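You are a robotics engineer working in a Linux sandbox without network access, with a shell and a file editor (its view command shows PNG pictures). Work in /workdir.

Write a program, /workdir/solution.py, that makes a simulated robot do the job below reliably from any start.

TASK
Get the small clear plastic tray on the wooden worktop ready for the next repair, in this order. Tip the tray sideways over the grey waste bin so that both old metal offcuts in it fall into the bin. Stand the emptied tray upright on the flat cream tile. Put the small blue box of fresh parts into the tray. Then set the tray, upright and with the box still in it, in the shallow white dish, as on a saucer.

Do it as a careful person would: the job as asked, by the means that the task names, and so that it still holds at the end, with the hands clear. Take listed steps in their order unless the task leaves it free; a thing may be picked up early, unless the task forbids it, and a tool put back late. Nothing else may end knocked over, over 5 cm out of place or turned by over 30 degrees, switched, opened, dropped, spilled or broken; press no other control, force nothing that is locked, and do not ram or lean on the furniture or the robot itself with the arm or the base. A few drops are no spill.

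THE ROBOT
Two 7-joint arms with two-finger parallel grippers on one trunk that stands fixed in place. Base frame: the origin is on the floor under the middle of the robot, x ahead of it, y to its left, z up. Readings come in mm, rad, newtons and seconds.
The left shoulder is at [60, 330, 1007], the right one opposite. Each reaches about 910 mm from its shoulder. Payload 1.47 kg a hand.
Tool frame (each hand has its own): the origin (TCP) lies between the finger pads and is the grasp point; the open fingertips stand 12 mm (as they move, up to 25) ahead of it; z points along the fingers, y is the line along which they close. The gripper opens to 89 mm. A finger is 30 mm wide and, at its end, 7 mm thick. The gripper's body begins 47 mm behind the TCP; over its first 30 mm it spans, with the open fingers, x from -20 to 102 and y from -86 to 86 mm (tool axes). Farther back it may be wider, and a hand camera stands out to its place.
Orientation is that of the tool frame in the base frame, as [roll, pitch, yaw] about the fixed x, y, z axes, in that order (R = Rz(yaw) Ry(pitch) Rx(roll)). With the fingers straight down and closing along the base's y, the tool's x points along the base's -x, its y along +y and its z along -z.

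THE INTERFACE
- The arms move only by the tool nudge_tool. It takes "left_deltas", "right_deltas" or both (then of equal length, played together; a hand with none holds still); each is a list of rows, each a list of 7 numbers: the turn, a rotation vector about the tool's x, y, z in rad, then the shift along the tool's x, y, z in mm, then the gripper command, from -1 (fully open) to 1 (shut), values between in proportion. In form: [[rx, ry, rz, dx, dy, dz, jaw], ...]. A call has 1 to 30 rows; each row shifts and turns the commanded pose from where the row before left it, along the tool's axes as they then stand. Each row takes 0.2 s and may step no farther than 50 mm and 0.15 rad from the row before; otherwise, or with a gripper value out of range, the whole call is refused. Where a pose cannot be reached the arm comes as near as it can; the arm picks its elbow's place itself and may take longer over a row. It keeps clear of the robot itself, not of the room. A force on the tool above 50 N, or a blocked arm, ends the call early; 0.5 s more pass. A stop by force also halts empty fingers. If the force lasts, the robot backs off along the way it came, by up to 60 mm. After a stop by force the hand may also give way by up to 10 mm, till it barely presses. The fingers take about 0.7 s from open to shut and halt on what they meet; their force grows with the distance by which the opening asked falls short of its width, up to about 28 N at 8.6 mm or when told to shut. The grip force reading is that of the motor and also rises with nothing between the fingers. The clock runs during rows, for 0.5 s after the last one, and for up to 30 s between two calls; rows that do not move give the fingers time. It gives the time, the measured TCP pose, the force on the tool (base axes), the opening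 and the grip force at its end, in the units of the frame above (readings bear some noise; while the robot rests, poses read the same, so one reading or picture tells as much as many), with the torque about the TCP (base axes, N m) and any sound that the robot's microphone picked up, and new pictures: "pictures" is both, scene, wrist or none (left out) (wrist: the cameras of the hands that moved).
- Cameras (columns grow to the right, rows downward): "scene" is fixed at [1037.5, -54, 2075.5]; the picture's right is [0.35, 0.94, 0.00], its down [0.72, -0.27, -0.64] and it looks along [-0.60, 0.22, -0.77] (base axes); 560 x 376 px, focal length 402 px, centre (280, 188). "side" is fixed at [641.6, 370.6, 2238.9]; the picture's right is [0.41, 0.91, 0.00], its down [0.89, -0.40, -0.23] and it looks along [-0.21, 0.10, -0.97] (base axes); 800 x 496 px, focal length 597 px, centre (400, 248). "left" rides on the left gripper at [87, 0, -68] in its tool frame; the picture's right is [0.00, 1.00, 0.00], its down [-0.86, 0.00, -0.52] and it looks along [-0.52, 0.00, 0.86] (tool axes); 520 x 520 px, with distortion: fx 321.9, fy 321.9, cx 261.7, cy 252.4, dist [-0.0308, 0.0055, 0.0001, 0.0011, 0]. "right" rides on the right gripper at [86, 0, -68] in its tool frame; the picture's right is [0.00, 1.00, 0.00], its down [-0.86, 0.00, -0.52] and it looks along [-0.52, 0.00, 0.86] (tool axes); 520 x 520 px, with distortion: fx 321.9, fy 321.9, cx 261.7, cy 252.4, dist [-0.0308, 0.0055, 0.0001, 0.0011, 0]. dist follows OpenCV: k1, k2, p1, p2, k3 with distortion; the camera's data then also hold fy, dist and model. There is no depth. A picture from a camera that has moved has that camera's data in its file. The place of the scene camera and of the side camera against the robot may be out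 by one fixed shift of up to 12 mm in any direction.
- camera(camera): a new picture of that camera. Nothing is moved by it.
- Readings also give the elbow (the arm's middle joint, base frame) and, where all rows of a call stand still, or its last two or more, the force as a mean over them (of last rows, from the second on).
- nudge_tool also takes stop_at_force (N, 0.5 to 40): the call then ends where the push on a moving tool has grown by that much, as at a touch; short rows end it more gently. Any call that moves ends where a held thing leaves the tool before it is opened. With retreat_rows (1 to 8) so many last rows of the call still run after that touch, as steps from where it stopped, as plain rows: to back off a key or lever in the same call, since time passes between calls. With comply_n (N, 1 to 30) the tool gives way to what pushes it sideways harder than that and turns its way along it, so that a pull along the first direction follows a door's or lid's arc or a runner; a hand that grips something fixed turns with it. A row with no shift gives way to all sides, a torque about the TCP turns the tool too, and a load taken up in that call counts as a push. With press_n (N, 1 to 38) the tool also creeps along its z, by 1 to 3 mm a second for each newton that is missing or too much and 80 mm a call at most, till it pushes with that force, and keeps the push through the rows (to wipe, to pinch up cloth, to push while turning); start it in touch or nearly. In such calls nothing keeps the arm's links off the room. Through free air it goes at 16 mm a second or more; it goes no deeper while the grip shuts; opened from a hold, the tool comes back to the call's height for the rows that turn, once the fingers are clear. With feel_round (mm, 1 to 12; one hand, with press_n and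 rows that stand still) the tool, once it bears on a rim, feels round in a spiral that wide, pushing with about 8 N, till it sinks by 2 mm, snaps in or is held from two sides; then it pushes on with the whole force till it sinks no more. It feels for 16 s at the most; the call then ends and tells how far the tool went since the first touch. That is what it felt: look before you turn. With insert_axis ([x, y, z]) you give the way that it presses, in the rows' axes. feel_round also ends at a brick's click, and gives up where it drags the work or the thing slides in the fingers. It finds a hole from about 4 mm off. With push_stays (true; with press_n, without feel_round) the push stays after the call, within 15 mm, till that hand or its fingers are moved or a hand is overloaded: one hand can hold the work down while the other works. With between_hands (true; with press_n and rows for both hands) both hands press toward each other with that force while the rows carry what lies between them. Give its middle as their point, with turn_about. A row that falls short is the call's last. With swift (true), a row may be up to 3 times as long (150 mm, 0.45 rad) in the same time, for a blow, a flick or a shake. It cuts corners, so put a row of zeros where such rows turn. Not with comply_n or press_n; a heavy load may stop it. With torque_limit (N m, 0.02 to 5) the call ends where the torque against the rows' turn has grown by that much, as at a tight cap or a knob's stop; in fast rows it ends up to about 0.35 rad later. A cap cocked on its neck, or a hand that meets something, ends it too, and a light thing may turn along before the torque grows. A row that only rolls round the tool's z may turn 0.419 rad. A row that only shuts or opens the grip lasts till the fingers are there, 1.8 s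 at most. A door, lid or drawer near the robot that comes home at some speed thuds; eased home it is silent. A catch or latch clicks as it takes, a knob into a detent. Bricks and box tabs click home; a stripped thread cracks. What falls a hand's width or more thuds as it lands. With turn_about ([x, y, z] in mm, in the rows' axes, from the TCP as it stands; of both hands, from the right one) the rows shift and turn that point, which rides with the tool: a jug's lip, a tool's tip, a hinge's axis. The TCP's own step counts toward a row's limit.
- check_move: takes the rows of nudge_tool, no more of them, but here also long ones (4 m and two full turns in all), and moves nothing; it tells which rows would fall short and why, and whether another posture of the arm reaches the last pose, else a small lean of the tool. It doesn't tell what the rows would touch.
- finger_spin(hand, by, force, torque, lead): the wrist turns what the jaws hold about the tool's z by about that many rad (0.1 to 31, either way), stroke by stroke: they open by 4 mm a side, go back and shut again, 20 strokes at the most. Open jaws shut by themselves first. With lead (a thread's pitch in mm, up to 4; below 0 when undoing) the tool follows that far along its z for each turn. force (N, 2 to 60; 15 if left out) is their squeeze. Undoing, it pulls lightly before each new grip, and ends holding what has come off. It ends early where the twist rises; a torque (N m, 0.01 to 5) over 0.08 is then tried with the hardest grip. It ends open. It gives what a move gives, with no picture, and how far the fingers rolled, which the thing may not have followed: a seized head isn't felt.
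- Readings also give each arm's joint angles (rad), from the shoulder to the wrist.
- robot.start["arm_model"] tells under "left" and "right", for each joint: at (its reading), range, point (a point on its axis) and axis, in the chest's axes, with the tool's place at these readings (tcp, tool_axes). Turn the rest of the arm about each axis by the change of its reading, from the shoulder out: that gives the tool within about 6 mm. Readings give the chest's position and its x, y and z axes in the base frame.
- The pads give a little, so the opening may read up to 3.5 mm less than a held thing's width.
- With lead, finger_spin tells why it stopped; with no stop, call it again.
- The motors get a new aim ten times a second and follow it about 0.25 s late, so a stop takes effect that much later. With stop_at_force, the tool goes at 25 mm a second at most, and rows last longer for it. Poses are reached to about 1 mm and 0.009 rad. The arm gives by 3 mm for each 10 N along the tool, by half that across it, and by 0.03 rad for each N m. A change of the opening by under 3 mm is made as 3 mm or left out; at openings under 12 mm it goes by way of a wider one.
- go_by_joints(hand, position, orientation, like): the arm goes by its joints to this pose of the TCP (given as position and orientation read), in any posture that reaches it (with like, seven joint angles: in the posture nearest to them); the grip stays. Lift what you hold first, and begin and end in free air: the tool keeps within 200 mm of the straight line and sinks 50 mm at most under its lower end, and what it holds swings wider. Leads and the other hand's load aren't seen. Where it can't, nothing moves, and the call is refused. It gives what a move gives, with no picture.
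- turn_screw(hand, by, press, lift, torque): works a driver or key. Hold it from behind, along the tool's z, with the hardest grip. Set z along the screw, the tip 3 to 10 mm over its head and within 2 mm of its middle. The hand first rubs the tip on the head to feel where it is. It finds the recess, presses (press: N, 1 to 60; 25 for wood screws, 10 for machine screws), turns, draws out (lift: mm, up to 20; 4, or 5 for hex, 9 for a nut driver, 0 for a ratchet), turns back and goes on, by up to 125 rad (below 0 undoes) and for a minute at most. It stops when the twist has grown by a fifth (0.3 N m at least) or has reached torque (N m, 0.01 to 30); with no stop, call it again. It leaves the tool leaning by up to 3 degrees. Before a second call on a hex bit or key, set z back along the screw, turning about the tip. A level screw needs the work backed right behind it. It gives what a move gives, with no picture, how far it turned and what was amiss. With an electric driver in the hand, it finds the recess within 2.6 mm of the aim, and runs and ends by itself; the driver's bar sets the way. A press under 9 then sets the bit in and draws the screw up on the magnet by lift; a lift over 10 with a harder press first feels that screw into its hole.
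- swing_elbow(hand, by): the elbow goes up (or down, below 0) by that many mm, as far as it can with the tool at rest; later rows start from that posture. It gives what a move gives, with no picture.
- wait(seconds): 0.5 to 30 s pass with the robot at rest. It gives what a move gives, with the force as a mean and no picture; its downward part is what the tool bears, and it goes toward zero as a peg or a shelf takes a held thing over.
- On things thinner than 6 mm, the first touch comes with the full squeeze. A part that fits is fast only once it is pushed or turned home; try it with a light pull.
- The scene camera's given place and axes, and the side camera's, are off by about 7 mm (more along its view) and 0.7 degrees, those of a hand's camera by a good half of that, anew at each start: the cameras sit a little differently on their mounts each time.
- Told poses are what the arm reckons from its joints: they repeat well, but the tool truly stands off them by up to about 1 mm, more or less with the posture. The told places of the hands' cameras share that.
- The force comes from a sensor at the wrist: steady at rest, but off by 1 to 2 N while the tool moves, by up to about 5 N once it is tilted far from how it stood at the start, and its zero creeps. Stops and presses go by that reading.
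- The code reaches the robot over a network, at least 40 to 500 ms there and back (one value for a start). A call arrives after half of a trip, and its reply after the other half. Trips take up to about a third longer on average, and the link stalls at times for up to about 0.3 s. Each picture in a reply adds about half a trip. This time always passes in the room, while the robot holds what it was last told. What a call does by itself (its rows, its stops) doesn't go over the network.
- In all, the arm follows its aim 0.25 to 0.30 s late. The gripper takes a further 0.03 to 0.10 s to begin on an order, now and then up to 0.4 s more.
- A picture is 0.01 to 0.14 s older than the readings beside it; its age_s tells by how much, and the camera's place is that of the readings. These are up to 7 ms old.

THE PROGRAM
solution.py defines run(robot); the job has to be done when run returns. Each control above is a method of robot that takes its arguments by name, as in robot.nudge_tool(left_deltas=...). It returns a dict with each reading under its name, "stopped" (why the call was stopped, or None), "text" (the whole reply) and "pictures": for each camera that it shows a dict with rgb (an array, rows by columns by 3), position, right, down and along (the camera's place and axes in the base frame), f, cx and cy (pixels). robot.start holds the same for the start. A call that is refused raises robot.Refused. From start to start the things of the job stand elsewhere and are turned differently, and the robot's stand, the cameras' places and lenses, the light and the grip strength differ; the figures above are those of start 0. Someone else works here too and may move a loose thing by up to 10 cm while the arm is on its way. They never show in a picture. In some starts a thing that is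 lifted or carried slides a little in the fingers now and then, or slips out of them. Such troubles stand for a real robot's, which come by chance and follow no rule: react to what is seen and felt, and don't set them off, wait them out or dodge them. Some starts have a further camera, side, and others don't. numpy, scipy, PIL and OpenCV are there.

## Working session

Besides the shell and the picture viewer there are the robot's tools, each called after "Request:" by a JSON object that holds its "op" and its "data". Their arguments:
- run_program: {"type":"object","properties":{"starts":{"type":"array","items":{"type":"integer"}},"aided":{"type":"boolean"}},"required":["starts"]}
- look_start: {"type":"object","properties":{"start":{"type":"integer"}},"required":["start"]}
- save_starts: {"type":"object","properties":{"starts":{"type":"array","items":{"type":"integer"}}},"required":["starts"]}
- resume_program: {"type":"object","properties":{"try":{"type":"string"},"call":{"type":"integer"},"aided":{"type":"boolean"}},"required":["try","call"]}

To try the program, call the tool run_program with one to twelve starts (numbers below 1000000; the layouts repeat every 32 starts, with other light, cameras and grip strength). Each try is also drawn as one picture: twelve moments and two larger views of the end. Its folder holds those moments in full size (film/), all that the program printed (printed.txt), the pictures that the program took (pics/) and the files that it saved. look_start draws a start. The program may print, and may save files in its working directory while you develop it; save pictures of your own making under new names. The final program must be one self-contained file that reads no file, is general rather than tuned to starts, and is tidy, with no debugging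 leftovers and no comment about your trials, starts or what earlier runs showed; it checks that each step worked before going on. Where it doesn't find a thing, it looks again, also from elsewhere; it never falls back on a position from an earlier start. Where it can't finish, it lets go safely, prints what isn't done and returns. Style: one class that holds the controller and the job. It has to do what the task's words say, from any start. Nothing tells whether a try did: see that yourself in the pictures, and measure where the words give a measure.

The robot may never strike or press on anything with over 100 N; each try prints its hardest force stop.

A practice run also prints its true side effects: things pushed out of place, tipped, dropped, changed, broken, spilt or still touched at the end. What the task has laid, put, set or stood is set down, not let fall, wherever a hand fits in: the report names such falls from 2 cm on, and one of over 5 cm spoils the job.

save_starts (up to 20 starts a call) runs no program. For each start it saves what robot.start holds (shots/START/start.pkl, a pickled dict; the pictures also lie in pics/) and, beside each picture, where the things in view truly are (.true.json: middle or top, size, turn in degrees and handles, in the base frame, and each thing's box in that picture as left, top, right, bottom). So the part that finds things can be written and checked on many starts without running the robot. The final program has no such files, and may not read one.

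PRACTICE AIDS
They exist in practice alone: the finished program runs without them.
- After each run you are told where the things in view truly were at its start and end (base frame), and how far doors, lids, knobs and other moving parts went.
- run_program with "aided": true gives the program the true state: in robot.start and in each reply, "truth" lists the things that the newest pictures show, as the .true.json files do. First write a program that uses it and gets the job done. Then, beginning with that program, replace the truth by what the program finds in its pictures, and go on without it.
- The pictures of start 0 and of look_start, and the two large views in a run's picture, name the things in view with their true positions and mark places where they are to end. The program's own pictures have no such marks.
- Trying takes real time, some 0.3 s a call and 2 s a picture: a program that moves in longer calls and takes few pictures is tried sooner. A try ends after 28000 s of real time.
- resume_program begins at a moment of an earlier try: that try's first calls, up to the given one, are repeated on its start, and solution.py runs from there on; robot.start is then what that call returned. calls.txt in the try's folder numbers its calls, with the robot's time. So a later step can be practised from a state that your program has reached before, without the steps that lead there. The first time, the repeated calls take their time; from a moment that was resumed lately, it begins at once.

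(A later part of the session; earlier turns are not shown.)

```bash
cd /workdir && cat src/30_see.py src/32_find.py
```

```text
# ---------------------------------------------------------------------------------- pictures

def make_view(picture):
    """A picture as maps of tint (0 on wood, lower toward blue) and log brightness, with its camera."""
    rgb = cv2.GaussianBlur(np.asarray(picture["rgb"], np.float32), (0, 0), 0.8) + 6
    warmth, light = np.log(rgb[..., 0] / rgb[..., 2]), np.log(rgb.mean(2))
    wooden = (warmth > 0.5) & (warmth < 1.1) & (light > 3.5)
    for _ in range(3):
        wood = np.median(warmth[wooden]) if wooden.sum() > 500 else 0.65
        wooden = (np.abs(warmth - wood) < 0.15) & (light > 3.5)
    wood_light = np.median(light[wooden]) if wooden.sum() > 500 else np.median(light)
    return SimpleNamespace(camera=camera_pose(picture), focal=np.array([picture["f"], picture.get("fy", picture["f"])]),
                           centre=np.array([picture["cx"], picture["cy"]]) - 0.5,
                           dist=picture.get("dist", np.zeros(5)), blockers=[], bench=None,
                           maps=np.dstack([warmth - wood, light - wood_light]).astype(np.float32))


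def project(view, points):
    local = transform(inverse(view.camera), points)
    depth = np.maximum(local[..., 2], 1e-3)
    x, y = np.clip(local[..., 0] / depth, -2, 2), np.clip(local[..., 1] / depth, -2, 2)
    k1, k2, p1, p2, k3 = view.dist
    square = x * x + y * y
    gain = 1 + square * (k1 + square * (k2 + square * k3))
    bent = np.stack([x * gain + 2 * p1 * x * y + p2 * (square + 2 * x * x),
                     y * gain + 2 * p2 * x * y + p1 * (square + 2 * y * y)], -1)
    return (bent * view.focal + view.centre).astype(np.float32)


def sample(view, points):
    """Tint and brightness where the picture shows these points (rows by columns by 3); NaN outside it."""
    return cv2.remap(view.maps, project(view, points), None, cv2.INTER_LINEAR,
                     borderMode=cv2.BORDER_CONSTANT, borderValue=(np.nan, np.nan))


def ramp(values, zero, one):
    return np.clip((values - zero) / (one - zero), 0, 1)


def plan_view(view, frame, xs, ys, height, blockers=()):
    """The picture laid onto a level plane of the frame; NaN where it shows something else."""
    points = transform(frame, grid(xs, ys, [height])).reshape(len(xs), len(ys), 3)
    maps = sample(view, points)
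    maps[hidden(blockers, view.camera[:3, 3], points)] = np.nan
    return maps[..., 0], maps[..., 1]


def correlate(evidence, pattern):
    return cv2.filter2D(np.nan_to_num(evidence).astype(np.float32), -1, pattern.astype(np.float32),
                        borderType=cv2.BORDER_CONSTANT)


def across(points, along, outward, eye):
    """Directions that cross an edge as the eye sees it, on its outward side."""
    normals = np.cross(along, points - eye)
    return normals * (np.sign((normals * outward).sum(-1)) / length(normals))[..., None]


def outline(body, eye, spacing):
    """Points on the outline of a block as the eye sees it, and outward directions across it."""
    eye = transform(body.back, [eye])[0]
    points, normals = [np.zeros((0, 3))], [np.zeros((0, 3))]
    for axis, first, second in itertools.product(range(3), (-1, 1), (-1, 1)):
        a, b, reach = (axis + 1) % 3, (axis + 2) % 3, body.half[axis]
        if (first * eye[a] > body.half[a]) != (second * eye[b] > body.half[b]):
            middle = np.zeros(3)
            middle[[a, b]] = first * body.half[a], second * body.half[b]
            span = 2 * reach * length((middle - eye)[[a, b]]) / length(middle - eye)
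            edge = middle + np.outer(np.linspace(-reach, reach, int(span / spacing) + 2)[1:-1], np.eye(3)[axis])
            points.append(edge)
            normals.append(across(edge, np.eye(3)[axis], edge, eye))
    return transform(body.frame, np.concatenate(points)), np.concatenate(normals) @ body.frame[:3, :3].T


def edges(view, points, normals, rate, blockers=(), band=0.0):
    """Edge points that a view shows, with the rule that rates the step from inside to outside.

    The step is taken over a band of the given width that lies outside the points.
    """
    eye, band = view.camera[:3, 3], np.broadcast_to(band, len(points))[:, None]
    shown = np.ones(len(points), bool)
    for probes in (points - 2 * normals, points + (band + 2) * normals) if len(points) else ():
        shown &= ~hidden([*blockers, *view.blockers], eye, probes) & ~np.isnan(sample(view, probes[None])[0, :, 0])
    return SimpleNamespace(view=view, points=points[shown], normals=normals[shown], band=band[shown], rate=rate,
                           pixel=length(points[shown] - eye)[:, None] / view.focal[0])


def rule(tint, light):
    """Rates a step by how much warmer and brighter it goes, from -1 to 1."""
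    return lambda step: np.tanh(tint * step[..., 0] + light * step[..., 1])


TO_WARMER, TO_COOLER, TO_BRIGHTER = rule(2.9, 0), rule(-2.9, 0), rule(0, 1.25)
# The way out from a pale thing on wood, from the tray on something pale, and from within a wall to its lit top.
OFF_PALE, OFF_RIM, ONTO_RIM = rule(2.5, -1), rule(7, -3), rule(0, 5)


def any_step(step):
    return np.tanh(np.hypot(step[..., 0], step[..., 1]) / 0.3)


def edge_rates(groups, motions=np.eye(4)[None], width=0.0):
    """How well each edge point lies on a step in its picture, after each of the motions."""
    rates = [np.zeros((len(motions), 0))]
    for group in groups:
        if len(group.points):
            reach = np.maximum(1.3 * group.pixel, width)
            inner, outer = (sample(group.view, transform(motions, group.points + offset * group.normals))
                            for offset in (-reach, group.band + reach))
            rates.append(np.nan_to_num(group.rate(outer - inner)))
    return np.hstack(rates)


def fit_edges(model, guess, spans, finest=0.1):
    """The pose near the guess whose model edges fit best; where they tell nothing, it keeps to the guess.

    model(pose) gives the edges; spans tells how far to search along and about the pose's own axes.
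    """
    spans = np.array(spans, float)
    free = spans > 0
    steps = np.zeros((7 ** free.sum(), 6))
    steps[:, free] = grid(*[np.linspace(-1, 1, 7)] * free.sum())
    found, shares, scale = guess, np.zeros(6), 1.0
    while scale * spans.max() > 1.5 * finest:
        tried = shares + scale * steps
        trials = guess @ pose((tried * spans)[:, :3], (tried * spans)[:, 3:])
        rates = edge_rates(model(found), trials @ inverse(found), max(0.25 * scale * spans.max(), 0.7))
        best = (rates.sum(1) - 3 * length(tried) ** 2).argmax()
        found, shares, scale = trials[best], tried[best], scale / 2
    return found


def furniture(bench, names=FURNITURE):
    return [solid(bench, *FURNITURE[name]) for name in names]


def search_bench(views, random):
    """The bench's pose, roughly: where its wood and its blue cabinet explain the colours best."""
    eyes, rays, tints = [], [], []
    for view in views:
        rows, columns = view.maps.shape[:2]
        pixels = grid(np.linspace(8, columns - 8, 26), np.linspace(8, rows - 8, 20))
        local = np.column_stack([(pixels - view.centre) / view.focal, np.ones(len(pixels))])
        rays.append(local @ view.camera[:3, :3].T)
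        eyes.append(np.tile(view.camera[:3, 3], (len(pixels), 1)))
        tints.append(sample(view, (eyes[-1] + 500 * rays[-1])[None])[0, :, 0])
    eyes, rays, tints = (np.concatenate(parts) for parts in (eyes, rays, tints))
    wood, blue = np.nan_to_num(ramp(np.abs(tints), 0.3, 0.15)), np.nan_to_num(ramp(tints, -0.75, -0.9))

    def benches(trials):
        return upright(trials * (1, 1, 0) + WORKTOP_Z * UP, trials[:, 2]) @ pose(-WORK_MIDDLE)

    def scores(trials):
        back = inverse(benches(trials))
        start = transform(back, eyes).astype(np.float32)
        along = (rays @ np.swapaxes(back[:, :3, :3], 1, 2)).astype(np.float32)
        top, shelf, cabinet = (entry(*FURNITURE[name], start, along) for name in ("worktop", "shelf", "cabinet"))
        planks = np.minimum(top, shelf)
        return (planks < cabinet) @ (2.5 * wood - 0.5 - blue) + (cabinet < planks) @ (4 * blue - 0.3 - 0.5 * wood)

    trials = random.uniform((100, -900, -np.pi), (1000, 900, np.pi), (5000, 3))
    for spread in (80, 50, 30, 20, 12, 8):
        rated = np.concatenate([scores(part) for part in np.array_split(trials, len(trials) // 100)])
        best = trials[np.argsort(-rated)[:int(spread / 2)]]
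        trials = np.concatenate([best, random.choice(best, 600) + random.normal(0, spread, (600, 3)) * (1, 1, 0.002)])
    return benches(best[:1])[0]


def fit_bench(views, guess, reach):
    def model(bench):
        groups = []
        for view, name in itertools.product(views, ("worktop", "shelf", "cabinet")):
            body, = furniture(bench, [name])
            others = furniture(bench, {"worktop", "shelf", "cabinet", "handles"} - {name})
            points, normals = outline(body, view.camera[:3, 3], 8 if name == "cabinet" else 20)
            near = transform(inverse(bench), points)[:, 0] < 900
            rate = TO_WARMER if name == "cabinet" else TO_COOLER
            groups.append(edges(view, points[near], normals[near], rate, others))
        return groups

    middle = pose(WORK_MIDDLE)
    found = fit_edges(lambda frame: model(frame @ inverse(middle)), guess @ middle, (reach, reach, 0, 0, 0, reach / 500), 0.4)
    return found @ inverse(middle)


def search_bin(views, bench):
    """The bin's pose, roughly: where a dull grey cone stands on the worktop."""
    cell, score = 5, 0
    xs, ys, span = np.arange(-200, 800, cell), np.arange(-200, 700, cell), np.arange(-160, 161, cell)
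    radius = np.hypot(*np.meshgrid(span, span))
    for view, share in itertools.product(views, (0, 0.5, 1)):
        tint, light = plan_view(view, bench, xs, ys, share * BIN_HEIGHT, view.blockers)
        grey = ramp(tint, -0.35, -0.5) * ramp(tint, -0.95, -0.8) * ramp(light, 0.6, 0.3)
        beyond = radius - BIN_FOOT - share * (BIN_RIM - BIN_FOOT)
        score = score + correlate(grey - 0.5 * ramp(tint, -0.35, -0.2), (beyond < 0) - 0.6 * (np.abs(beyond - 20) < 20))
    score[(xs < 50) | (xs > 500)] = score[:, (ys < 50) | (ys > 520)] = -np.inf
    i, j = np.unravel_index(score.argmax(), score.shape)
    return bench @ pose((xs[i], ys[j], 0))


def bin_edges(view, frame):
    angles = np.linspace(0, 2 * np.pi, 90, endpoint=False)
    ring = np.column_stack([np.cos(angles), np.sin(angles), 0 * angles])
    foot, top = frame[:3, 3] + BIN_FOOT * ring, frame[:3, 3] + BIN_RIM * ring + BIN_HEIGHT * UP
    facing = ((view.camera[:3, 3] - foot) * (ring - UP * (BIN_RIM - BIN_FOOT) / BIN_HEIGHT)).sum(1) > 0
    sides = [edges(view, np.linspace(foot[i], top[i], 25), np.tile(ring[i], (25, 1)), any_step)
             for i in np.flatnonzero(facing != np.roll(facing, 1))]
    return [edges(view, top, ring, any_step), edges(view, foot[facing], ring[facing], TO_WARMER), *sides]


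def fit_bin(views, guess, reach):
    return fit_edges(lambda frame: sum((bin_edges(view, frame) for view in views), []), guess, (reach, reach, 0, 0, 0, 0), 0.4)


SPACING = 3.0
WORK_CELLS = np.arange(0, 900, CELL), np.arange(0, 600, CELL)
# How well its outline suits a picture at the least, where a thing stands on its host.
ON_HOST = {"tray": 0.2, "box": 0.45}
BOX, LABEL = (47.6, 45.6, 34), (29.8, 41.4)
# Stretches of a finger's outline in its camera, from the middle of its pad's end: both ends and the way outward.
FINGER_EDGES = np.array([((-15.2, 0, -4), (-14.8, 0, -34), (-1, 0, 0)), ((-11, 0, -0.3), (11, 0, -0.3), (0, 0, 1)),
                         ((14.6, 1.5, -0.6), (14.6, 5, -0.6), (0, 0, 1)), ((14.6, 7.5, -3), (14.6, 7.5, -14), (0, 1, 0)),
                         ((14.6, 8.5, -19), (14.6, 8.5, -36), (0, 1, 0))])


def camera_shift(view, tool, gap):
    """How far the hand's camera sits from its told place, in tool axes, judged by the open fingers."""
    lines = np.concatenate([FINGER_EDGES, FINGER_EDGES * (1, -1, 1)])
    first, last, outward = np.moveaxis(np.repeat(lines, 8, 0), 1, 0)
    points = first + np.resize(np.linspace(0, 1, 8), len(first))[:, None] * (last - first)
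    points += np.outer(np.repeat((1, -1), len(first) // 2), (0, gap / 2, 0)) + fingertip(gap) * UP
    normals = across(points, last - first, outward, (inverse(tool) @ view.camera)[:3, 3]) @ tool[:3, :3].T
    found = fit_edges(lambda frame: [edges(view, transform(frame, points), normals, TO_BRIGHTER)], tool, (14, 14, 14, 0, 0, 0), 0.05)
    return -(inverse(tool) @ found)[:3, 3]


def rim(size, frame, eye, inset=0.0):
    """Points round a thing's top, so far in from its outside, and outward directions across that line."""
    x, y, z = size
    points, outward = [], []
    for out, reach, run in (((1, 0, 0), x / 2, y / 2), ((-1, 0, 0), x / 2, y / 2), ((0, 1, 0), y / 2, x / 2), ((0, -1, 0), y / 2, x / 2)):
        along = np.arange(CORNER - run, run - CORNER, SPACING)
        points.append(np.multiply(out, reach - inset) + np.outer(along, np.cross(UP, out)) + z * UP)
        outward.append(np.tile(out, (len(along), 1)))
    points, outward = transform(frame, np.concatenate(points)), np.concatenate(outward) @ frame[:3, :3].T
    return points, across(points, np.cross(frame[:3, 2], outward), outward, eye)


def box_edges(view, frame):
    """The outline of the box, which is not quite square, and that of its label, which tells how it is turned."""
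    eye, (x, y, z) = view.camera[:3, 3], BOX
    ends = grid((-9, 9), (-17.5, 17.5), [z])
    lengthwise, crosswise = sample(view, transform(frame, [ends, ends[:, [1, 0, 2]]]))[..., 0]
    frame = frame @ upright((0, 0, 0), np.pi / 2 * (np.nansum(crosswise - lengthwise) > 0))
    body = solid(frame, (-x / 2, -y / 2, 0), (x / 2, y / 2, z))
    return [edges(view, *outline(body, eye, SPACING), TO_WARMER), edges(view, *rim((*LABEL, z), frame, eye), TO_COOLER)]


def thing_edges(view, name, frame):
    """The edges of a thing: those that tell whether it is there, and for a hollow one the inside of its rim.

    Pale things show their outline against the worktop's wood, and elsewhere only their lit rims.
    """
    if name == "box":
        return box_edges(view, frame)
    eye, size = view.camera[:3, 3], SIZE[name]
    points, normals = rim(size, frame, eye)
    inner = [edges(view, *rim(size, frame, eye, WALL), ONTO_RIM)] if name in HOLLOW else []
    if view.bench is None or abs(frame[2, 3] - WORKTOP_Z) > 1:
        return [edges(view, points, normals, OFF_RIM), *inner]
    face = np.maximum(-size[2] * normals[:, 2], 0)
    rays = points + (face[:, None] + 3) * normals - eye
    behind = eye + rays * ((WORKTOP_Z - eye[2]) / np.minimum(rays[:, 2:], -1))
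    on_wood = (transform(inverse(view.bench), behind)[:, :2].min(1) > 5) & ~hidden(view.blockers, eye, behind)
    return [edges(view, points[on_wood], normals[on_wood], OFF_PALE, band=face[on_wood]), *inner]


def sighting(view, name, frame):
    """How much of a thing at this pose shows, and how well its outline, its worst side and its inner edges suit the picture."""
    (outer, *others), (x, y, _) = thing_edges(view, name, frame), SIZE[name]
    rates, inner = edge_rates([outer], width=1.0)[0], edge_rates(others, width=1.0)[0]
    if name == "box" and len(rates):
        rates = rates * ramp((sample(view, (outer.points - 2 * outer.normals)[None])[0, :, 0] < -0.85).mean(), 0.1, 0.3)
    local = transform(inverse(frame), outer.points)[:, :2] / (x, y)
    sides = np.argmax(np.hstack([local, -local]), 1)
    means = [rates[sides == side].mean() for side in range(4) if (sides == side).sum() >= 5]
    return SimpleNamespace(name=name, frame=frame, sides=len(means), share=len(rates) * SPACING / (2 * (x + y)),
                           mean=rates.mean() if means else 0.0, worst=min(means, default=0.0),
                           inner=inner.sum() / max(len(inner), 1))


def fit_thing(view, name, guess, reach):
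    frame = fit_edges(lambda frame: thing_edges(view, name, frame), guess, (reach, reach, 0, 0, 0, reach / 50))
    return sighting(view, name, frame)


def altered(record, **fields):
    return SimpleNamespace(**{**vars(record), **fields})


def blocked(view, solids):
    return altered(view, blockers=view.blockers + solids)


def without_edges(view, name, frame):
    """The view with a thing's edges blanked out, lest they be taken for those of what stands on it."""
    eye, blank = view.camera[:3, 3], np.zeros(view.maps.shape[:2], np.uint8)
    lines = [outline(thing_solid(name, frame), eye, 1)[0]] + [rim(SIZE[name], frame, eye, inset)[0] for inset in (0, WALL) if name in HOLLOW]
    radius = int(round(2 * view.focal[0] / length(frame[:3, 3] - eye)))
    for pixel in project(view, np.concatenate(lines)).round().astype(int).tolist():
        cv2.circle(blank, pixel, radius, 1, -1)
    return altered(view, maps=np.where(blank[..., None], np.nan, view.maps).astype(np.float32))


def search_thing(view, name):
    """The likeliest poses of a thing on the worktop, roughly: where a patch of its colour and size lies on wood."""
    x, y, z = SIZE[name]
    (xs, ys), span = WORK_CELLS, np.arange(-84, 85, CELL)
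    tint, light = np.stack([plan_view(view, view.bench, xs, ys, height, view.blockers) for height in (0.1 * z, z)], 1)
    blue = ramp(tint, -0.95, -1.3)
    pale = ramp(tint, -0.25, -0.45) * ramp(light, -0.6, -0.2) * (1 - blue)
    own, other = np.mean((blue, pale) if name == "box" else (pale, blue), 1)
    yaws, scores = np.arange(0, np.pi, np.pi / 18), []
    for yaw in yaws:
        local = grid(span, span, [0]) @ upright((0, 0, 0), yaw)[:3, :3]
        beyond = (np.abs(local[:, :2]) - (x / 2, y / 2)).max(1).reshape(len(span), -1)
        core, ring = ramp(beyond, 2, -2) * (beyond > -20), ramp(np.abs(beyond - 9), 7, 4)
        scores.append(correlate(2 * own + 1.4 * other - 1, core / core.sum()) - correlate(own + other / 2, ring / ring.sum()))
    best, poses = np.max(scores, 0), []
    for _ in range(4):
        i, j = np.unravel_index(best.argmax(), best.shape)
        if best[i, j] > 0.15:
            poses.append(view.bench @ upright((xs[i], ys[j], 0), yaws[np.argmax(np.array(scores)[:, i, j])]))
        best[length(grid(xs - xs[i], ys - ys[j])).reshape(best.shape) < 0.6 * x] = 0
    return poses


def find_on_worktop(view, name, sides=4):
    """The pose of a thing that shows so many sides and suits the picture better than another would, or None."""
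    def merit(seen):
        return (seen.mean + seen.worst) / 2 * (seen.sides >= sides) - 0.1 * (4 - seen.sides)

    guesses = search_thing(view, name)
    if name == "box":
        guesses = [guess @ upright((0, 0, 0), yaw) for guess in guesses for yaw in (0, -0.5, 0.5)]
    for seen in sorted((fit_thing(view, name, guess, 11 if name == "box" else 7) for guess in guesses), key=merit, reverse=True):
        rivals = [other for other in SIZE if "box" not in (name, other) and other != name]
        if merit(seen) > (0.75 if name == "box" else 0.58) and all(
                fit_thing(view, other, seen.frame, 7).mean < seen.mean for other in rivals):
            return seen.frame
    return None


def find_on_host(view, name, host, seat_frame):
    """The pose of a thing that stands on its host, or within its walls, or None."""
    corners = grid((-0.5, 0.5), (-0.5, 0.5), [0]) * np.subtract(SIZE[name], WALL)
    room_for_it = np.divide(SIZE[host][:2], 2) - WALL if host in HOLLOW else np.inf
    shifts, guesses = grid(*[np.arange(-30, 31, 2.5)] * 2, [0]), []
    for yaw in np.arange(0, np.pi / (1 + (name == "box")), np.pi / 36):
        turn = upright((0, 0, 0), yaw)
        fitting = shifts[(np.abs(shifts[:, None] + transform(turn, corners))[..., :2] < room_for_it).all((1, 2))]
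        if len(fitting):
            motions = seat_frame @ pose(fitting) @ inverse(seat_frame)
            scores = edge_rates(thing_edges(view, name, seat_frame @ turn), motions, 1.2).sum(1)
            guesses.append((scores.max(), motions[scores.argmax()] @ seat_frame @ turn))
    seen = max((fit_thing(view, name, frame, 3) for _, frame in sorted(guesses, key=lambda guess: -guess[0])[:3]),
               key=lambda seen: seen.mean + seen.inner)
    return seen.frame if seen.sides >= 3 and seen.mean + seen.inner > 0.62 else None


def fit_held(view, held, guess):
    """The held thing's pose near the guess, and that of its load in it: between the pads it may slide and turn."""
    def model(frame, load):
        if load is None:
            return thing_edges(view, held.name, frame), []
        box = frame @ load
        return thing_edges(blocked(view, [thing_solid("box", box)]), "tray", frame), thing_edges(view, "box", box)

    def fit(frame, load, reach, finest):
        spans = (reach, 0, reach, 0, reach / 35, 0)
        return fit_edges(lambda pads: sum(model(pads @ inverse(pivot), load), []), frame @ pivot, spans, finest) @ inverse(pivot)

    def judged(frame, load):
        rates = [edge_rates(own, (frame @ inverse(guess))[None])]
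        if load is not None:
            box = fit_thing(view, "box", frame @ load, 6).frame
            rates.append(edge_rates(borne, (box @ inverse(guess @ held.load))[None]))
            load = inverse(frame) @ box
        slide, rates = length(difference(guess @ pivot, frame @ pivot)[0]), np.hstack(rates)
        return SimpleNamespace(frame=frame, load=load, merit=100 * rates.sum() / max(rates.size, 1) - 0.7 * slide)

    view = altered(view, bench=None)
    own, borne = model(guess, held.load)
    pivot = upright(transform(held.grip, [(fingertip(held.gap) - 5) * UP])[0], np.arctan2(held.grip[0, 1], -held.grip[1, 1]))
    slides = pose([(0, 0, 0), (0, 0, -5), (0, 0, -10), (-7, 0, -3), (7, 0, -3), (-7, 0, 4), (7, 0, 4)])
    tries = [judged(fit(guess @ pivot @ slide @ inverse(pivot), held.load, 3.5, 0.5), held.load) for slide in slides]
    slid, still = max(tries, key=lambda fitted: fitted.merit), judged(guess, held.load)
    slid = judged(fit(slid.frame, slid.load, 1.5, 0.1), slid.load)
    return slid if slid.merit > still.merit + 3 else still


def grip_depth(held):
    """How far below the held thing's top the pads reach."""
    return SIZE[held.name][2] - transform(held.grip, grid((-15, 15), [0], [fingertip(held.gap)]))[:, 2].min()


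def shows_offcut(view, frame):
    """Whether the tray's floor shows a short and narrow patch that is warmer than its surroundings."""
    x, y, _ = SIZE["tray"]
    xs, ys = np.arange(-x / 2 - 8, x / 2 + 8, 0.5), np.arange(-y / 2 - 8, y / 2 + 8, 0.5)
    tint, _ = plan_view(view, frame, xs, ys, FLOOR + 1.5, view.blockers)
    shown = np.outer(np.abs(xs) < x / 2 - WALL, np.abs(ys) < y / 2 - WALL) & np.isfinite(tint)
    tint = cv2.GaussianBlur(np.nan_to_num(tint, nan=np.median(tint[shown]) if shown.any() else 0), (0, 0), 1.5)
    backdrop = np.max([cv2.morphologyEx(tint, cv2.MORPH_OPEN, np.ones(shape)) for shape in ((15, 15), (55, 1), (1, 55))], 0)
    marked = shown & (tint > backdrop + 0.04)
    return bool((cv2.connectedComponentsWithStats(marked.astype(np.uint8))[2][1:, cv2.CC_STAT_AREA] > 60).any())


def clutter_votes(view):
    """For each cell of the worktop, 1 where the picture shows something dark or blue, and -1 where it shows wood."""
    tint, light = plan_view(view, view.bench, *WORK_CELLS, 0, view.blockers)
    shown = cv2.erode(np.isfinite(tint).astype(np.uint8), np.ones((5, 5))) > 0
    return shown * (1.0 * ((tint < -0.35) & ((light < -0.6) | (tint < -0.95))) - (tint > -0.25))


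def clutter_solids(bench, taken):
    """The worktop's taken cells as one low solid, with specks left out and notches filled."""
    taken = cv2.morphologyEx(taken.astype(np.uint8), cv2.MORPH_OPEN, np.ones((4, 4)))
    contours, _ = cv2.findContours(taken, cv2.RETR_EXTERNAL, cv2.CHAIN_APPROX_SIMPLE)
    for contour in contours:
        cv2.fillConvexPoly(taken, cv2.convexHull(contour), 1)
    body = solid(bench, (0, 0, 0), (0, 0, CLUTTER_HEIGHT), "map")
    body.field = CELL * (cv2.distanceTransform(1 - taken, cv2.DIST_L2, 5) - cv2.distanceTransform(taken, cv2.DIST_L2, 5))
    return [body] if contours else []
```

```bash
cd /workdir && cat src/40_steps.py src/50_job.py
```

```text
# ------------------------------------------------------------------------------------- steps

HOSTS = {"tray": ("tile", "dish"), "box": ("tray",)}
SQUARE = ((0.0,),)
ASKEW = ((0.0,), (-0.2, 0.2), (-0.4, 0.4, -0.6, 0.6, np.pi / 4))
EASY, HARD, HOPELESS = 5.0, 9.0, 30.0
# A hold that reaches no deeper than this below the tray's rim is too weak to tip it by.
LAST_DEPTH = 5.0
ROUNDS, MOST_POURS = 16, 4
# How far the dish may be moved and turned to make room for the hand.
DISH_SHIFT = (38, np.radians(22))
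TILE_YAWS = np.arange(12) * np.pi / 6
BOX_OFFSETS = (-10, 0, 10)


def seat(name):
    """Where in its own frame a thing bears another."""
    return pose((FLOOR if name in HOLLOW else SIZE[name][2]) * UP)


def lies_in(things, name, host):
    """Whether the one thing stands in or on the other."""
    if name not in things or host not in things:
        return False
    x, y, z = (inverse(things[host] @ seat(host)) @ things[name])[:3, 3]
    return abs(x) < SIZE[host][0] / 2 and abs(y) < SIZE[host][1] / 2 and abs(z) < 2


def host_of(things, name):
    return next((host for host in HOSTS.get(name, ()) if lies_in(things, name, host)), None)


def riders(things, name):
    """What stands on a thing, and what on that."""
    return [rider for other in HOSTS if host_of(things, other) == name for rider in (other, *riders(things, other))]


def stacked(things):
    """The things with each one that seems to stand within its host's footprint put onto that host."""
    for name, hosts in HOSTS.items():
        for host in hosts if name in things else ():
            raised = things[name] @ seat(host)
            if lies_in({**things, name: raised}, name, host):
                things = after(things, name, raised)
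    return things


def after(things, name, frame):
    """The things as they will stand when this one has gone there, with what it bears."""
    return {**things, name: frame, **{rider: frame @ inverse(things[name]) @ things[rider] for rider in riders(things, name)}}


def make_step(name, host, places, skews=SQUARE, pour=False):
    """A thing's move to one of several places, (pose, cost) each: on its host, or else in the base frame."""
    places = [place for place in places if place[1] < min(cost for _, cost in places) + HOPELESS / 2]
    least = min(cost for _, cost in places)
    return SimpleNamespace(name=name, host=host, places=[(frame, cost - least) for frame, cost in places],
                           skews=skews, pour=pour, lift=8.0 if name == "dish" else ABOVE)


def spots_of(step, things):
    base = things[step.host] @ seat(step.host) if step.host else np.eye(4)
    return [(base @ frame, cost) for frame, cost in step.places]


def tile_step(costs, **details):
    return make_step("tray", "tile", [(upright((0, 0, 0), yaw), cost) for yaw, cost in zip(TILE_YAWS, costs)], **details)


def box_step(costs):
    places = [(upright((x, 0, 0), turn * np.pi / 2), cost) for x, cost in zip(BOX_OFFSETS, costs) for turn in range(4)]
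    return make_step("box", "tray", places, ASKEW)


def dish_step():
    places = [(upright((x, y, 0), yaw), abs(x) / 10 + abs(y)) for x, y in ((0, 0), (-5.5, 0), (5.5, 0), (0, -3), (0, 3))
              for yaw in (0, np.pi)]
    return make_step("tray", "dish", places)

# ----------------------------------------------------------------------------------- the job

class TrayJob:
    """Drives the robot through the job and keeps what it knows of the bench."""

    def __init__(self, robot):
        self.robot = robot
        self.reading = robot.start
        self.random = np.random.default_rng(0)
        self.arms = {hand: make_arm(robot.start, hand) for hand in HANDS}
        self.jaws = dict.fromkeys(HANDS, -1.0)
        self.camera_shifts = {}
        self.bench = None
        self.overviews = []
        self.things = {}
        self.votes = 0
        self.clutter = []
        self.last_seen = {}
        self.unchecked = set()
        self.held = None
        self.thuds = self.pours = 0
        self.emptied = self.stood = False
        self.shifted = []

    # ------------------------------------------------------------------------------- moving

    def call(self, control, **arguments):
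        reply = getattr(self.robot, control)(**arguments)
        if "left_position" in reply:
            self.reading = reply
        self.thuds += (reply.get("heard") or "").count("thud")
        return reply

    def tool(self, hand):
        return tool_pose(self.reading, hand)

    def joints(self, hand):
        return np.array(self.reading[hand + "_joint angles"])

    def gap(self, hand):
        return self.reading[hand + "_finger_gap"]

    def move(self, hand, goals, step=30.0, **options):
        """Goes straight from pose to pose, at most so many mm a row. Tells why it was stopped, if it was."""
        rows = [[*row, self.jaws[hand]] for row in rows_through(self.tool(hand), goals, step).tolist()]
        for first in range(0, len(rows), 30):
            stopped = self.call("nudge_tool", **{hand + "_deltas": rows[first:first + 30]}, **options)["stopped"]
            if stopped:
                return stopped
        return None

    def settle(self, hand, goal):
        """Moves the short way to the pose and takes up what is left of the arm's lag."""
        for _ in range(3):
            shift, turn = difference(self.tool(hand), goal)
            if length(shift) < 0.8 and length(turn) < 0.012 or self.move(hand, [goal], 20):
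                return

    def set_gap(self, hand, gap):
        self.jaws[hand] = float(np.clip(1 - 2 * gap / GAP_OPEN, -1, 1))
        self.call("nudge_tool", **{hand + "_deltas": [[0, 0, 0, 0, 0, 0, self.jaws[hand]]] * 2})

    def go_to_posture(self, hand, goal):
        """Brings the empty hand to a posture by its joints, round all that is in the way."""
        arm = self.arms[hand]
        for _ in range(4):
            if same_posture(arm, self.joints(hand), goal):
                return True
            start = self.joints(hand)
            route = plan_route(arm, self.world(hand, self.things), start, goal, self.gap(hand), self.random)
            try:
                for first, last in zip([start, *route], route) if route else ():
                    parts = int(np.ceil(np.abs((last - first) * (1, 1, 1, 1, 0.7, 0.7, 0.5)).max() / 0.5))
                    for posture in np.linspace(first, last, parts + 1)[1:]:
                        tool = link_poses(arm, posture[None])[0, 6] @ arm.tool
                        angles = Rotation.from_matrix(tool[:3, :3]).as_euler("xyz")
                        self.call("go_by_joints", hand=hand, position=tool[:3, 3].tolist(),
                                  orientation=angles.tolist(), like=posture.tolist())
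                        arm.visited.append(posture)
            except self.robot.Refused:
                continue
        return same_posture(arm, self.joints(hand), goal)

    def rest(self, hand):
        if not self.go_to_posture(hand, self.arms[hand].rest):
            raise RuntimeError(f"the {hand} arm finds no way back to its rest")

    def back_off(self, hand):
        """Lifts the empty hand out from among the things and draws it back as far as there is room."""
        if self.tool(hand)[2, 3] < WORKTOP_Z + 75:
            self.move(hand, [shifted(self.tool(hand), ABOVE * UP)], 10)
        for back in (110, 60, 20):
            goal = drawn_back(self.tool(hand), back)
            if goal[2, 3] < WORKTOP_Z + 220 and self.can_follow(hand, [goal]):
                self.move(hand, [goal])
                return

    # ----------------------------------------------------------------------------- planning

    def world(self, hand, things, carried=None, least=10.0):
        """What one arm has to keep clear of: the tall things widely, the low ones narrowly."""
        other = self.arms[OTHER[hand]]
        tall = furniture(self.bench, [name for name in FURNITURE if name != "worktop"]) + [thing_solid("bin", things["bin"])]
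        tall += arm_solids(other, other.rest) + [solid(np.eye(4), *part) for part in STAND]
        gone = (carried, *riders(things, carried)) if carried else ()
        low = furniture(shifted(self.bench, -SKIM * UP), ["worktop"])
        low += [thing_solid(name, shifted(things[name], -SKIM * UP * (name == "tile")))
                for name in SIZE if name in things and name not in gone]
        return SimpleNamespace(tall=tall, low=low + self.clutter, least=least, bench=self.bench)

    def standing(self, hand, grip, width):
        """The one plan that stands where the arm is now."""
        tool = self.tool(hand)
        fields = {"joints": self.joints(hand), "tool": tool, "path": tool[None], "grip": grip, "gap": width,
                  "width": width, "cost": 0.0, "worst": 0.0, "origin": 0}
        return {key: np.array([value]) for key, value in fields.items()}

    def can_follow(self, hand, goals):
        grip, held = (self.held.grip, self.held.name) if self.held else (np.eye(4), None)
        plans, world = self.standing(hand, grip, self.gap(hand)), self.world(hand, self.things, held, 2.0)
        for goal in goals:
            plans = follow(self.arms[hand], world, plans, goal, held)
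        return count(plans) > 0

    def plan_step(self, step, things, least=10.0):
        """The cheapest way for either hand to do the step, with the least cost for each of its places."""
        spots = spots_of(step, things)
        best = SimpleNamespace(step=step, hand=None, cost=HOPELESS, costs=np.full(len(spots), HOPELESS))
        for skews, (hand, arm) in itertools.product(step.skews, self.arms.items()):
            if best.cost < EASY and skews[0]:
                break
            world = self.world(hand, things, step.name, least)
            grips = skewed(grips_for(step.name), skews)
            grips = choose(grips, np.isin(grips["kind"], plan_ends(arm, world, grips, spots)["kind"]))
            reaches = plan_reach(arm, self.world(hand, things, None, least), grips, things[step.name], self.random)
            plans = plan_lift(arm, world, reaches, step)
            if step.pour:
                plans = cheapest(plan_pour(arm, world, plans, things["bin"], self.random, 600), 20, "origin", 1)
            plans = plan_set_down(arm, world, plans, step, spots, self.random, 200)
            np.minimum.at(best.costs, plans["spot"], plans["cost"])
            if count(plans) and plans["cost"][0] < best.cost:
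                best.hand, best.cost, best.reach = hand, plans["cost"][0], choose(reaches, plans["origin"][0])
        return best

    def dish_costs(self, things):
        """What it will cost to bring the tray into the dish from each of its places on the tile."""
        costs = HOPELESS
        for yaw in (0, np.pi):
            tray = things["dish"] @ upright((0, 0, FLOOR + 9), yaw) @ pose((4, 0, 0))
            done = {**things, "tray": tray, "box": tray @ pose((max(BOX_OFFSETS), 0, FLOOR))}
            costs = np.minimum(costs, self.plan_step(tile_step(0 * TILE_YAWS), done).costs)
        return np.minimum(costs, np.roll(costs, len(costs) // 2))

    def free_places(self, name):
        """Poses near a thing at which it would stand on the worktop clear of all else."""
        frame, (x, y, _) = self.things[name], SIZE[name]
        reach, turn = DISH_SHIFT if name == "dish" else (250, np.pi)
        offsets = self.random.uniform(-1, 1, (400, 3)) * (reach, reach, turn)
        offsets = offsets[length(offsets[:, :2]) < reach]
        frames = upright((offsets + frame[:3, 3]) * (1, 1, 0) + WORKTOP_Z * UP, yaw_of(frame) + offsets[:, 2])
        feet = transform(frames, grid(np.linspace(-x, x, 7) / 2, np.linspace(-y, y, 5) / 2, [8]))
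        world = self.world(HANDS[0], self.things, name)
        clear = distance(world.tall + world.low[1:], feet).min(1) > 3 + reach / 20
        return frames[clear & (distance(furniture(self.bench, ["cupboard"]), feet - 200 * UP).max(1) < -10)]

    def plan_shift(self, name, rate):
        """A way to move a thing to a free place where rate(things) is low. Its cost includes that rate."""
        good = []
        for _ in range(4):
            frames = self.free_places(name)[:60]
            places = [(frame, 0) for frame in frames]
            costs = self.plan_step(make_step(name, None, places, skews=ASKEW), self.things).costs if places else []
            for index in np.argsort(costs):
                if costs[index] < HOPELESS and sum(cost < EASY for _, cost in good) < 4:
                    good.append((frames[index], rate(after(self.things, name, frames[index]))))
            if sum(cost < HARD for _, cost in good) >= 2:
                break
        good = [place for place in good if place[1] < HOPELESS]
        if not good:
            return SimpleNamespace(hand=None, cost=HOPELESS)
        way = self.plan_step(make_step(name, None, good, skews=ASKEW), self.things)
        way.cost += min(cost for _, cost in good)
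        return way

    def plan_eased(self, step):
        """The way to do the step or, where that is hard, a way to move its thing to a handier place first."""
        way = self.plan_step(step, self.things)
        for _ in range(3):
            if way.cost > HARD:
                way = min(way, self.plan_step(step, self.things), key=lambda way: way.cost)
        if way.cost > (2 * HARD if self.shifted[-1:] == [step.name] else HARD):
            shift = self.plan_shift(step.name, lambda things: self.plan_step(step, things).cost)
            if shift.cost + 1 < way.cost:
                return shift
        return way if way.hand else self.plan_step(step, self.things, 4.0)

    def plan_next(self):
        """The next thing to move, and how."""
        things = self.things
        if not self.emptied or not self.stood or not (lies_in(things, "tray", "tile") or lies_in(things, "box", "tray")):
            costs = self.dish_costs(things)
            return self.plan_dish_shift(costs.min(), lambda things: self.dish_costs(things).min()) or self.plan_eased(
                tile_step(costs + 2 * np.abs(np.sin(TILE_YAWS)), pour=not self.emptied))
        if not lies_in(things, "box", "tray"):
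            boxed = [{**things, "box": things["tray"] @ pose((x, 0, FLOOR))} for x in BOX_OFFSETS]
            return self.plan_eased(box_step([self.plan_step(dish_step(), things).cost for things in boxed]))
        way = self.plan_eased(dish_step())
        return self.plan_dish_shift(way.cost - EASY, lambda things: self.plan_step(dish_step(), things).cost) or way

    def plan_dish_shift(self, cost, rate):
        """A way to draw the dish a little out of a corner where it is hard to reach, if that helps."""
        if cost > EASY and "dish" not in self.shifted:
            shift = self.plan_shift("dish", rate)
            if shift.cost + 1 < cost:
                return shift
        return None

    def plan_carry(self, step, lift=0.0):
        """A way to do the rest of the step with what the hand holds, once it has risen so far, or None."""
        held, arm = self.held, self.arms[self.held.hand]
        for least, budget in ((10.0, 400), (10.0, 1500), (4.0, 1500)):
            world = self.world(held.hand, self.things, held.name, least)
            plans = self.standing(held.hand, held.grip, held.width)
            plans["tool"] = shifted(plans["tool"], lift * UP)
            plans["joints"], _ = solve_joints(arm, plans["tool"], plans["joints"], 6)
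            if step.pour and not self.emptied:
                plans = cheapest(plan_pour(arm, world, plans, self.things["bin"], self.random, budget), 20)
            plans = plan_set_down(arm, world, plans, step, spots_of(step, self.things), self.random, budget)
            if count(plans):
                return choose(plans, 0)
        return None
```

```bash
cd /workdir && cat src/55_look.py src/60_run.py
```

```text
    # ------------------------------------------------------------------------------ looking

    def view(self, camera, picture=None):
        """A picture of that camera, new unless given, with the camera's place put right."""
        view = make_view(picture or self.call("camera", camera=camera)["pictures"][camera])
        view.bench = self.bench
        if camera in HANDS:
            tool, wide = self.tool(camera), self.held and self.held.width > 2 * WALL
            view.camera = shifted(view.camera, tool[:3, :3] @ self.camera_shifts[camera])
            view.blockers = hand_solids(tool, self.gap(camera) + (9 if wide else 0))
        return view

    def survey(self):
        """Finds where the hands' cameras really sit, and the bench and the bin."""
        pictures = self.robot.start["pictures"]
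        for hand, arm in self.arms.items():
            self.camera_shifts[hand] = camera_shift(make_view(pictures[hand]), self.tool(hand), self.gap(hand))
            arm.camera = shifted(arm.camera, self.camera_shifts[hand])
        self.overviews = [self.view(hand, pictures[hand]) for hand in HANDS]
        views = self.overviews + [self.view(camera, pictures[camera]) for camera in pictures if camera not in HANDS]
        self.bench = fit_bench(self.overviews, fit_bench(views, search_bench(views, self.random), 40), 25)
        self.things["bin"] = fit_bin(self.overviews, fit_bin(views, search_bin(views, self.bench), 30), 25)

    def look(self, hand, overview=False):
        """Takes a picture with the hand's camera and brings all that is known up to date."""
        view = self.view(hand)
        if overview:
            self.overviews.append(view)
            view.bench = self.bench = fit_bench(self.overviews, self.bench, 10)
        if self.held:
            self.watch_held(view)
        view = blocked(view, furniture(self.bench, ("cabinet", "handles", "shelf"))
                       + arm_solids(self.arms[OTHER[hand]], self.joints(OTHER[hand])))
        for name in self.loose():
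            if name in self.things:
                self.track(view, name)
        missing = []
        while missing != self.missing():
            missing = self.missing()
            for name in missing:
                self.search(view, name)
        if "box" in self.things and not self.held:
            self.map_clutter(view)
        return view

    def loose(self):
        """The things that are not in a hand."""
        carried = (self.held.name, *riders(self.things, self.held.name)) if self.held else ()
        return [name for name in SIZE if name not in carried]

    def missing(self):
        return [name for name in self.loose() if name not in self.things]

    def view_of(self, view, name, host=None):
        """The view with all blanked out that could hide a thing or be taken for it."""
        below = (name, host, host_of(self.things, host))
        view = blocked(view, [thing_solid(other, frame) for other, frame in self.things.items() if other not in below])
        return without_edges(view, host, self.things[host]) if host and name == "tray" else view

    def track(self, view, name):
        """Refines where a thing stands as far as the picture shows it, or forgets it if it has gone."""
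        frame, host = self.things[name], host_of(self.things, name)
        away = length(frame[:3, 3] - view.camera[:3, 3])
        seen = fit_thing(self.view_of(view, name, host), name, frame, 4 if host else 7)
        if away > 480 or seen.share < 0.2 or not seen.sides:
            return
        if seen.mean > ON_HOST[name] if host else seen.worst > 0.3:
            weight = 0.6 if host else max(ramp(away, 420, 220), 0.15)
            self.things = after(self.things, name, partway(frame, seen.frame, weight))
            if seen.sides >= 3:
                self.unchecked.discard(name)
        elif seen.share > 0.3 and (host or seen.mean < 0.45):
            self.forget(name)
        elif not riders(self.things, name):
            self.search(view, name)

    def search(self, view, name):
        """Looks for a thing on what may bear it, and then on the worktop."""
        found = None
        for host in HOSTS.get(name, ()):
            if found is None and host in self.things and host in self.loose() and name in self.last_seen:
                found = find_on_host(self.view_of(view, name, host), name, host, self.things[host] @ seat(host))
        if found is None:
            mistakable = name != "box" and set(self.missing()) - {name, "box"}
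            found = find_on_worktop(self.view_of(view, name), name, 4 if mistakable else 3)
        if found is not None:
            self.things = stacked({**self.things, name: found})
            self.unchecked.discard(name)

    def forget(self, name):
        for gone in (name, *riders(self.things, name)):
            self.last_seen[gone] = self.things.pop(gone)[:3, 3] * (1, 1, 0) + WORKTOP_Z * UP, 120

    def map_clutter(self, view):
        """Notes where other things than those of the job lie on the worktop."""
        known = [thing_solid(name, frame) for name, frame in self.things.items()]
        cells = transform(self.bench, grid(*WORK_CELLS, [FLOOR / 2])).reshape(*map(len, WORK_CELLS), 3)
        self.votes = np.clip(self.votes + clutter_votes(blocked(view, known)), -1, 1.5) * (distance(known, cells) > CELL)
        self.clutter = clutter_solids(self.bench, self.votes > 0)

    def size_up(self):
        """Measures the grip while the gripped thing still stands, and how a fit of its free pose errs."""
        held = self.held
        view, frame = self.view(held.hand), self.tool(held.hand) @ inverse(held.grip)
        frame = upright(np.append(frame[:2, 3], self.things[held.name][2, 3]), yaw_of(frame))
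        self.things, host = after(self.things, held.name, frame), host_of(self.things, held.name)
        if held.load is not None:
            self.things["box"] = fit_thing(view, "box", self.things["box"], 4).frame
        frame = fit_thing(self.view_of(view, held.name, host), held.name, frame, 8 if held.name == "box" else 3).frame
        self.things[held.name], held.grip = frame, inverse(frame) @ self.tool(held.hand)
        if held.load is not None:
            held.load = inverse(frame) @ self.things["box"]
        held.bias = inverse(frame) @ fit_held(view, held, frame).frame

    def watch_held(self, view):
        """Follows how the held thing slides in the fingers, and the box in the held tray."""
        held, tool = self.held, self.tool(self.held.hand)
        shown = fit_held(view, held, tool @ inverse(held.grip) @ held.bias)
        frame = shown.frame @ inverse(held.bias)
        self.things[held.name], held.grip, held.load = frame, inverse(frame) @ tool, shown.load
        if held.load is not None:
            self.things["box"] = frame @ held.load

    def look_around(self):
        """Looks from one place after another until every thing is found, and seen where it was set down."""
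        points = transform(self.bench, grid(np.arange(10, 900, 25), np.arange(10, 560, 25), [10]))
        unseen = np.ones(len(points))
        for _ in range(10):
            wanted = self.unchecked.union(self.missing())
            if not wanted:
                return
            weights, options = np.zeros(len(points)), []
            for name in wanted:
                centre, spread = self.last_seen.get(name, (transform(self.bench, [WORK_MIDDLE])[0], 250))
                weights += unseen / (1 + (length(points - centre) / spread) ** 6)
            for hand, arm in self.arms.items():
                world = self.world(hand, self.things, least=20.0)
                world.low.append(solid(self.bench, (0, 0, 0), (1500, 620, 70)))
                plans = plan_look(arm, world, points, weights * (distance(world.tall, points) > 5), self.random)
                options += [(cost, hand, choose(plans, 0)) for cost in plans["cost"]]
            if options:
                _, hand, plan = min(options, key=lambda option: option[0])
                self.rest(OTHER[hand])
                self.set_gap(hand, GAP_OPEN)
                if self.go_to_posture(hand, plan["joints"]):
                    self.look(hand, overview=True)
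                    unseen[plan["shown"]] *= 0.1
        if self.missing():
            raise RuntimeError("not found: " + ", ".join(self.missing()))

    def peek(self, name):
        """Moves the held thing about so that the camera can look past it for a missing thing."""
        points = self.last_seen[name][0] + grid(*[np.linspace(-120, 120, 9)] * 2, [10])
        unseen = np.ones(len(points))
        for _ in range(6):
            if name in self.things or not self.held:
                return
            held, arm = self.held, self.arms[self.held.hand]
            plans = repeat(self.standing(held.hand, held.grip, held.width), 200)
            goals = turned(plans["tool"], np.outer(self.random.uniform(-0.6, 0.6, 200), UP))
            goals = shifted(goals, self.random.uniform((-130, -130, 0), (130, 130, 0), (200, 3)))
            goals[:, 2, 3] = WORKTOP_Z + self.random.uniform(120, 260, 200)
            plans = follow(arm, self.world(held.hand, self.things, held.name), plans, goals, held.name)
            if count(plans):
                shown = in_sight_past(arm, plans["tool"], points, plans["grip"], held.name)
                best = (shown @ unseen - 3 * plans["cost"]).argmax()
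                unseen[shown[best]] *= 0.3
                self.convey([plans["tool"][best]])

    def stands(self, name, planned):
        """Whether the thing is still about where it was when a move was planned."""
        return name in self.things and near(self.things[name], planned, 15, 0.25)

    # ----------------------------------------------------------------------------- handling

    def pick_up(self, way):
        """Aims at the thing, looking twice more on the way, and grips it."""
        hand, name, reach = way.hand, way.step.name, way.reach
        planned = self.things[name]
        self.rest(OTHER[hand])
        self.set_gap(hand, reach["gap"])
        if not self.go_to_posture(hand, reach["joints"]):
            return
        for _ in range(2):
            self.look(hand)
            if not self.stands(name, planned):
                return
            grasp = self.things[name] @ reach["open"]
            above = shifted(grasp, ABOVE * UP)
            if not self.can_follow(hand, [above, grasp]) or self.move(hand, [above], 20):
                return
        self.settle(hand, above)
        if self.move(hand, [grasp], 5, stop_at_force=6):
            return
        self.set_gap(hand, 0)
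        if self.gap(hand) < 1.5 or not -5.5 < self.gap(hand) - reach["width"] < (22 if name == "box" else 4):
            self.set_gap(hand, reach["gap"])
            return
        load = inverse(self.things["tray"]) @ self.things["box"] if "box" in riders(self.things, name) else None
        self.held = SimpleNamespace(hand=hand, name=name, grip=reach["grip"], load=load, gap=self.gap(hand),
                                    width=max(reach["width"], self.gap(hand)), origin=self.things[name])
        self.size_up()

    def carry(self, goals, step=42.0, **options):
        """Moves the held thing. Tells whether it got there, still between the fingers."""
        if not self.held:
            return False
        stopped = self.move(self.held.hand, goals, step, **options)
        self.things = after(self.things, self.held.name, self.tool(self.held.hand) @ inverse(self.held.grip))
        if self.gap(self.held.hand) < max(self.held.gap - 20, 0.7) or "left the tool" in (stopped or ""):
            self.lose()
        return bool(self.held) and not stopped

    def convey(self, goals):
        """Carries the held thing from pose to pose, with a look at it after each."""
        for goal in goals:
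            if not (self.held and self.can_follow(self.held.hand, [goal]) and self.carry([goal])):
                return False
            self.look(self.held.hand)
        return bool(self.held)

    def lose(self):
        """Notes that the thing has left the fingers, and opens them."""
        held, self.held = self.held, None
        self.forget(held.name)
        self.set_gap(held.hand, min(held.width + RELEASE, GAP_OPEN))

    def pour(self, plan):
        """Tips the tray over the bin and rights it, unless it has slid to the fingertips. Tells whether it is empty.

        It counts as empty when nothing shows in it, and both offcuts were heard to land or it was tipped twice.
        """
        planned, stages = self.things["bin"], plan["pour"]
        if not (self.convey(plan["path"][1:3]) and self.stands("bin", planned) and grip_depth(self.held) > LAST_DEPTH):
            return False
        self.thuds = self.thuds if self.pours else 0
        self.pours += self.carry(stages[1:], 34)
        if self.carry(stages[2::-1], 44):
            self.emptied = self.pours >= 2 or self.pours == 1 and self.thuds >= 2
            self.check_empty(self.look(self.held.hand))
        return self.emptied and bool(self.held)

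    def check_empty(self, view):
        if self.emptied and self.pours < MOST_POURS and "tray" in self.things and not riders(self.things, "tray"):
            self.emptied = not shows_offcut(view, self.things["tray"])

    def set_down(self, step, plan):
        """Brings the held thing over its place, looking twice more, lowers it till it bears, and lets go."""
        held, planned = self.held, self.things.get(step.host)
        if not self.convey(plan["path"][-4:-2]):
            return
        for last in (False, True):
            if step.host and not self.stands(step.host, planned):
                return
            spot = spots_of(step, self.things)[plan["spot"]][0]
            ends = shifted(spot @ held.grip, np.outer(np.arange(DROPS[-1] + 3), UP))
            world = self.world(held.hand, self.things, held.name)
            drop = np.argmax(np.minimum(room_to_open(world, ends, np.full(len(ends), held.width)), 21))
            above = shifted(ends[0], step.lift * UP)
            if not self.can_follow(held.hand, [above, ends[drop]]) or not (last or self.convey([above])):
                return
        self.settle(held.hand, above)
        if step.lift < 20 or self.carry([shifted(ends[0], 20 * UP)], 5, stop_at_force=5):
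            self.carry([ends[drop] if drop > 3 else shifted(ends[0], -4 * UP)], 2, stop_at_force=3)
        if self.held and self.tool(held.hand)[2, 3] > ends[drop, 2, 3] + 7:
            self.carry([above], 10)
        elif self.held:
            if 0 < drop <= 3:
                self.move(held.hand, [ends[drop]])
            self.release(spot)
            self.shifted.append(None if step.host else held.name)

    def release(self, spot):
        """Opens the fingers on the thing at this spot, where it has yet to be seen."""
        held, self.held = self.held, None
        self.set_gap(held.hand, min(held.width + RELEASE, GAP_OPEN))
        self.things = after(self.things, held.name, spot)
        for name in (held.name, *riders(self.things, held.name)):
            self.unchecked.add(name)
            self.last_seen[name] = spot[:3, 3], 60

    def finish_step(self, step, plan=None):
        """Does the rest of the step with the held thing, planning anew after each hitch."""
        for _ in range(6):
            to_pour = step.pour and not self.emptied
            if self.held and step.host in self.missing() and not to_pour:
                self.peek(step.host)
            if not self.held or step.host in self.missing() or to_pour and grip_depth(self.held) <= LAST_DEPTH:
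                return
            plan = plan or self.plan_carry(step)
            if not plan:
                return
            if not to_pour or self.pour(plan):
                self.set_down(step, plan)
            plan = None

    def do_step(self, step):
        """Lifts the gripped thing and does the step with it; if it slides at once, it goes back for a new grip."""
        held, lift = self.held, 1.5 * step.lift
        plan, depth = self.plan_carry(step, lift), grip_depth(held)
        if not plan:
            self.let_go()
        elif self.carry([shifted(self.tool(held.hand), lift * UP)], 15):
            self.look(held.hand)
            if step.pour and grip_depth(held) < depth - 4:
                self.finish_step(make_step(held.name, None, [(held.origin, 0)]))
            else:
                self.finish_step(step, plan)
        if self.held:
            places = [(frame, 0) for frame in self.free_places(held.name)[:60]]
            self.finish_step(make_step(held.name, None, places + [(held.origin, 0)]))
        self.let_go()

    def let_go(self):
        """The last resort: feels its way back to where the held thing stood, and leaves it there."""
        held = self.held
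        if held:
            down = held.origin @ held.grip
            if near(self.tool(held.hand), down, 10, 0.1) or self.carry([shifted(down, ABOVE * UP)], 10, stop_at_force=8):
                self.carry([down], 5, stop_at_force=4)
        if self.held:
            self.release(held.origin)

    # ------------------------------------------------------------------------------ the whole

    def undone(self):
        boxed = lies_in(self.things, "box", "tray")
        done = {"tip the offcuts into the bin": self.emptied, "stand the tray on the tile": self.stood,
                "put the box into the tray": boxed,
                "set the tray in the dish": boxed and lies_in(self.things, "tray", "dish")}
        return [part for part in done if not done[part]]

    def work(self):
        self.survey()
        for _ in range(ROUNDS):
            self.look_around()
            self.stood |= self.emptied and lies_in(self.things, "tray", "tile")
            if not self.undone():
                return
            way = self.plan_next()
            if not way.hand:
                self.forget(way.step.name)
                continue
            self.pick_up(way)
            if self.held:
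                self.do_step(way.step)
            self.back_off(way.hand)
            self.check_empty(self.look(way.hand))

    def run(self):
        try:
            self.work()
            for hand in HANDS:
                self.rest(hand)
        except (RuntimeError, self.robot.Refused) as trouble:
            print("Stopped:", trouble)
            self.let_go()
        print("Not done: " + "; ".join(self.undone()) if self.undone() else "The job is done.")


def run(robot):
    TrayJob(robot).run()
```

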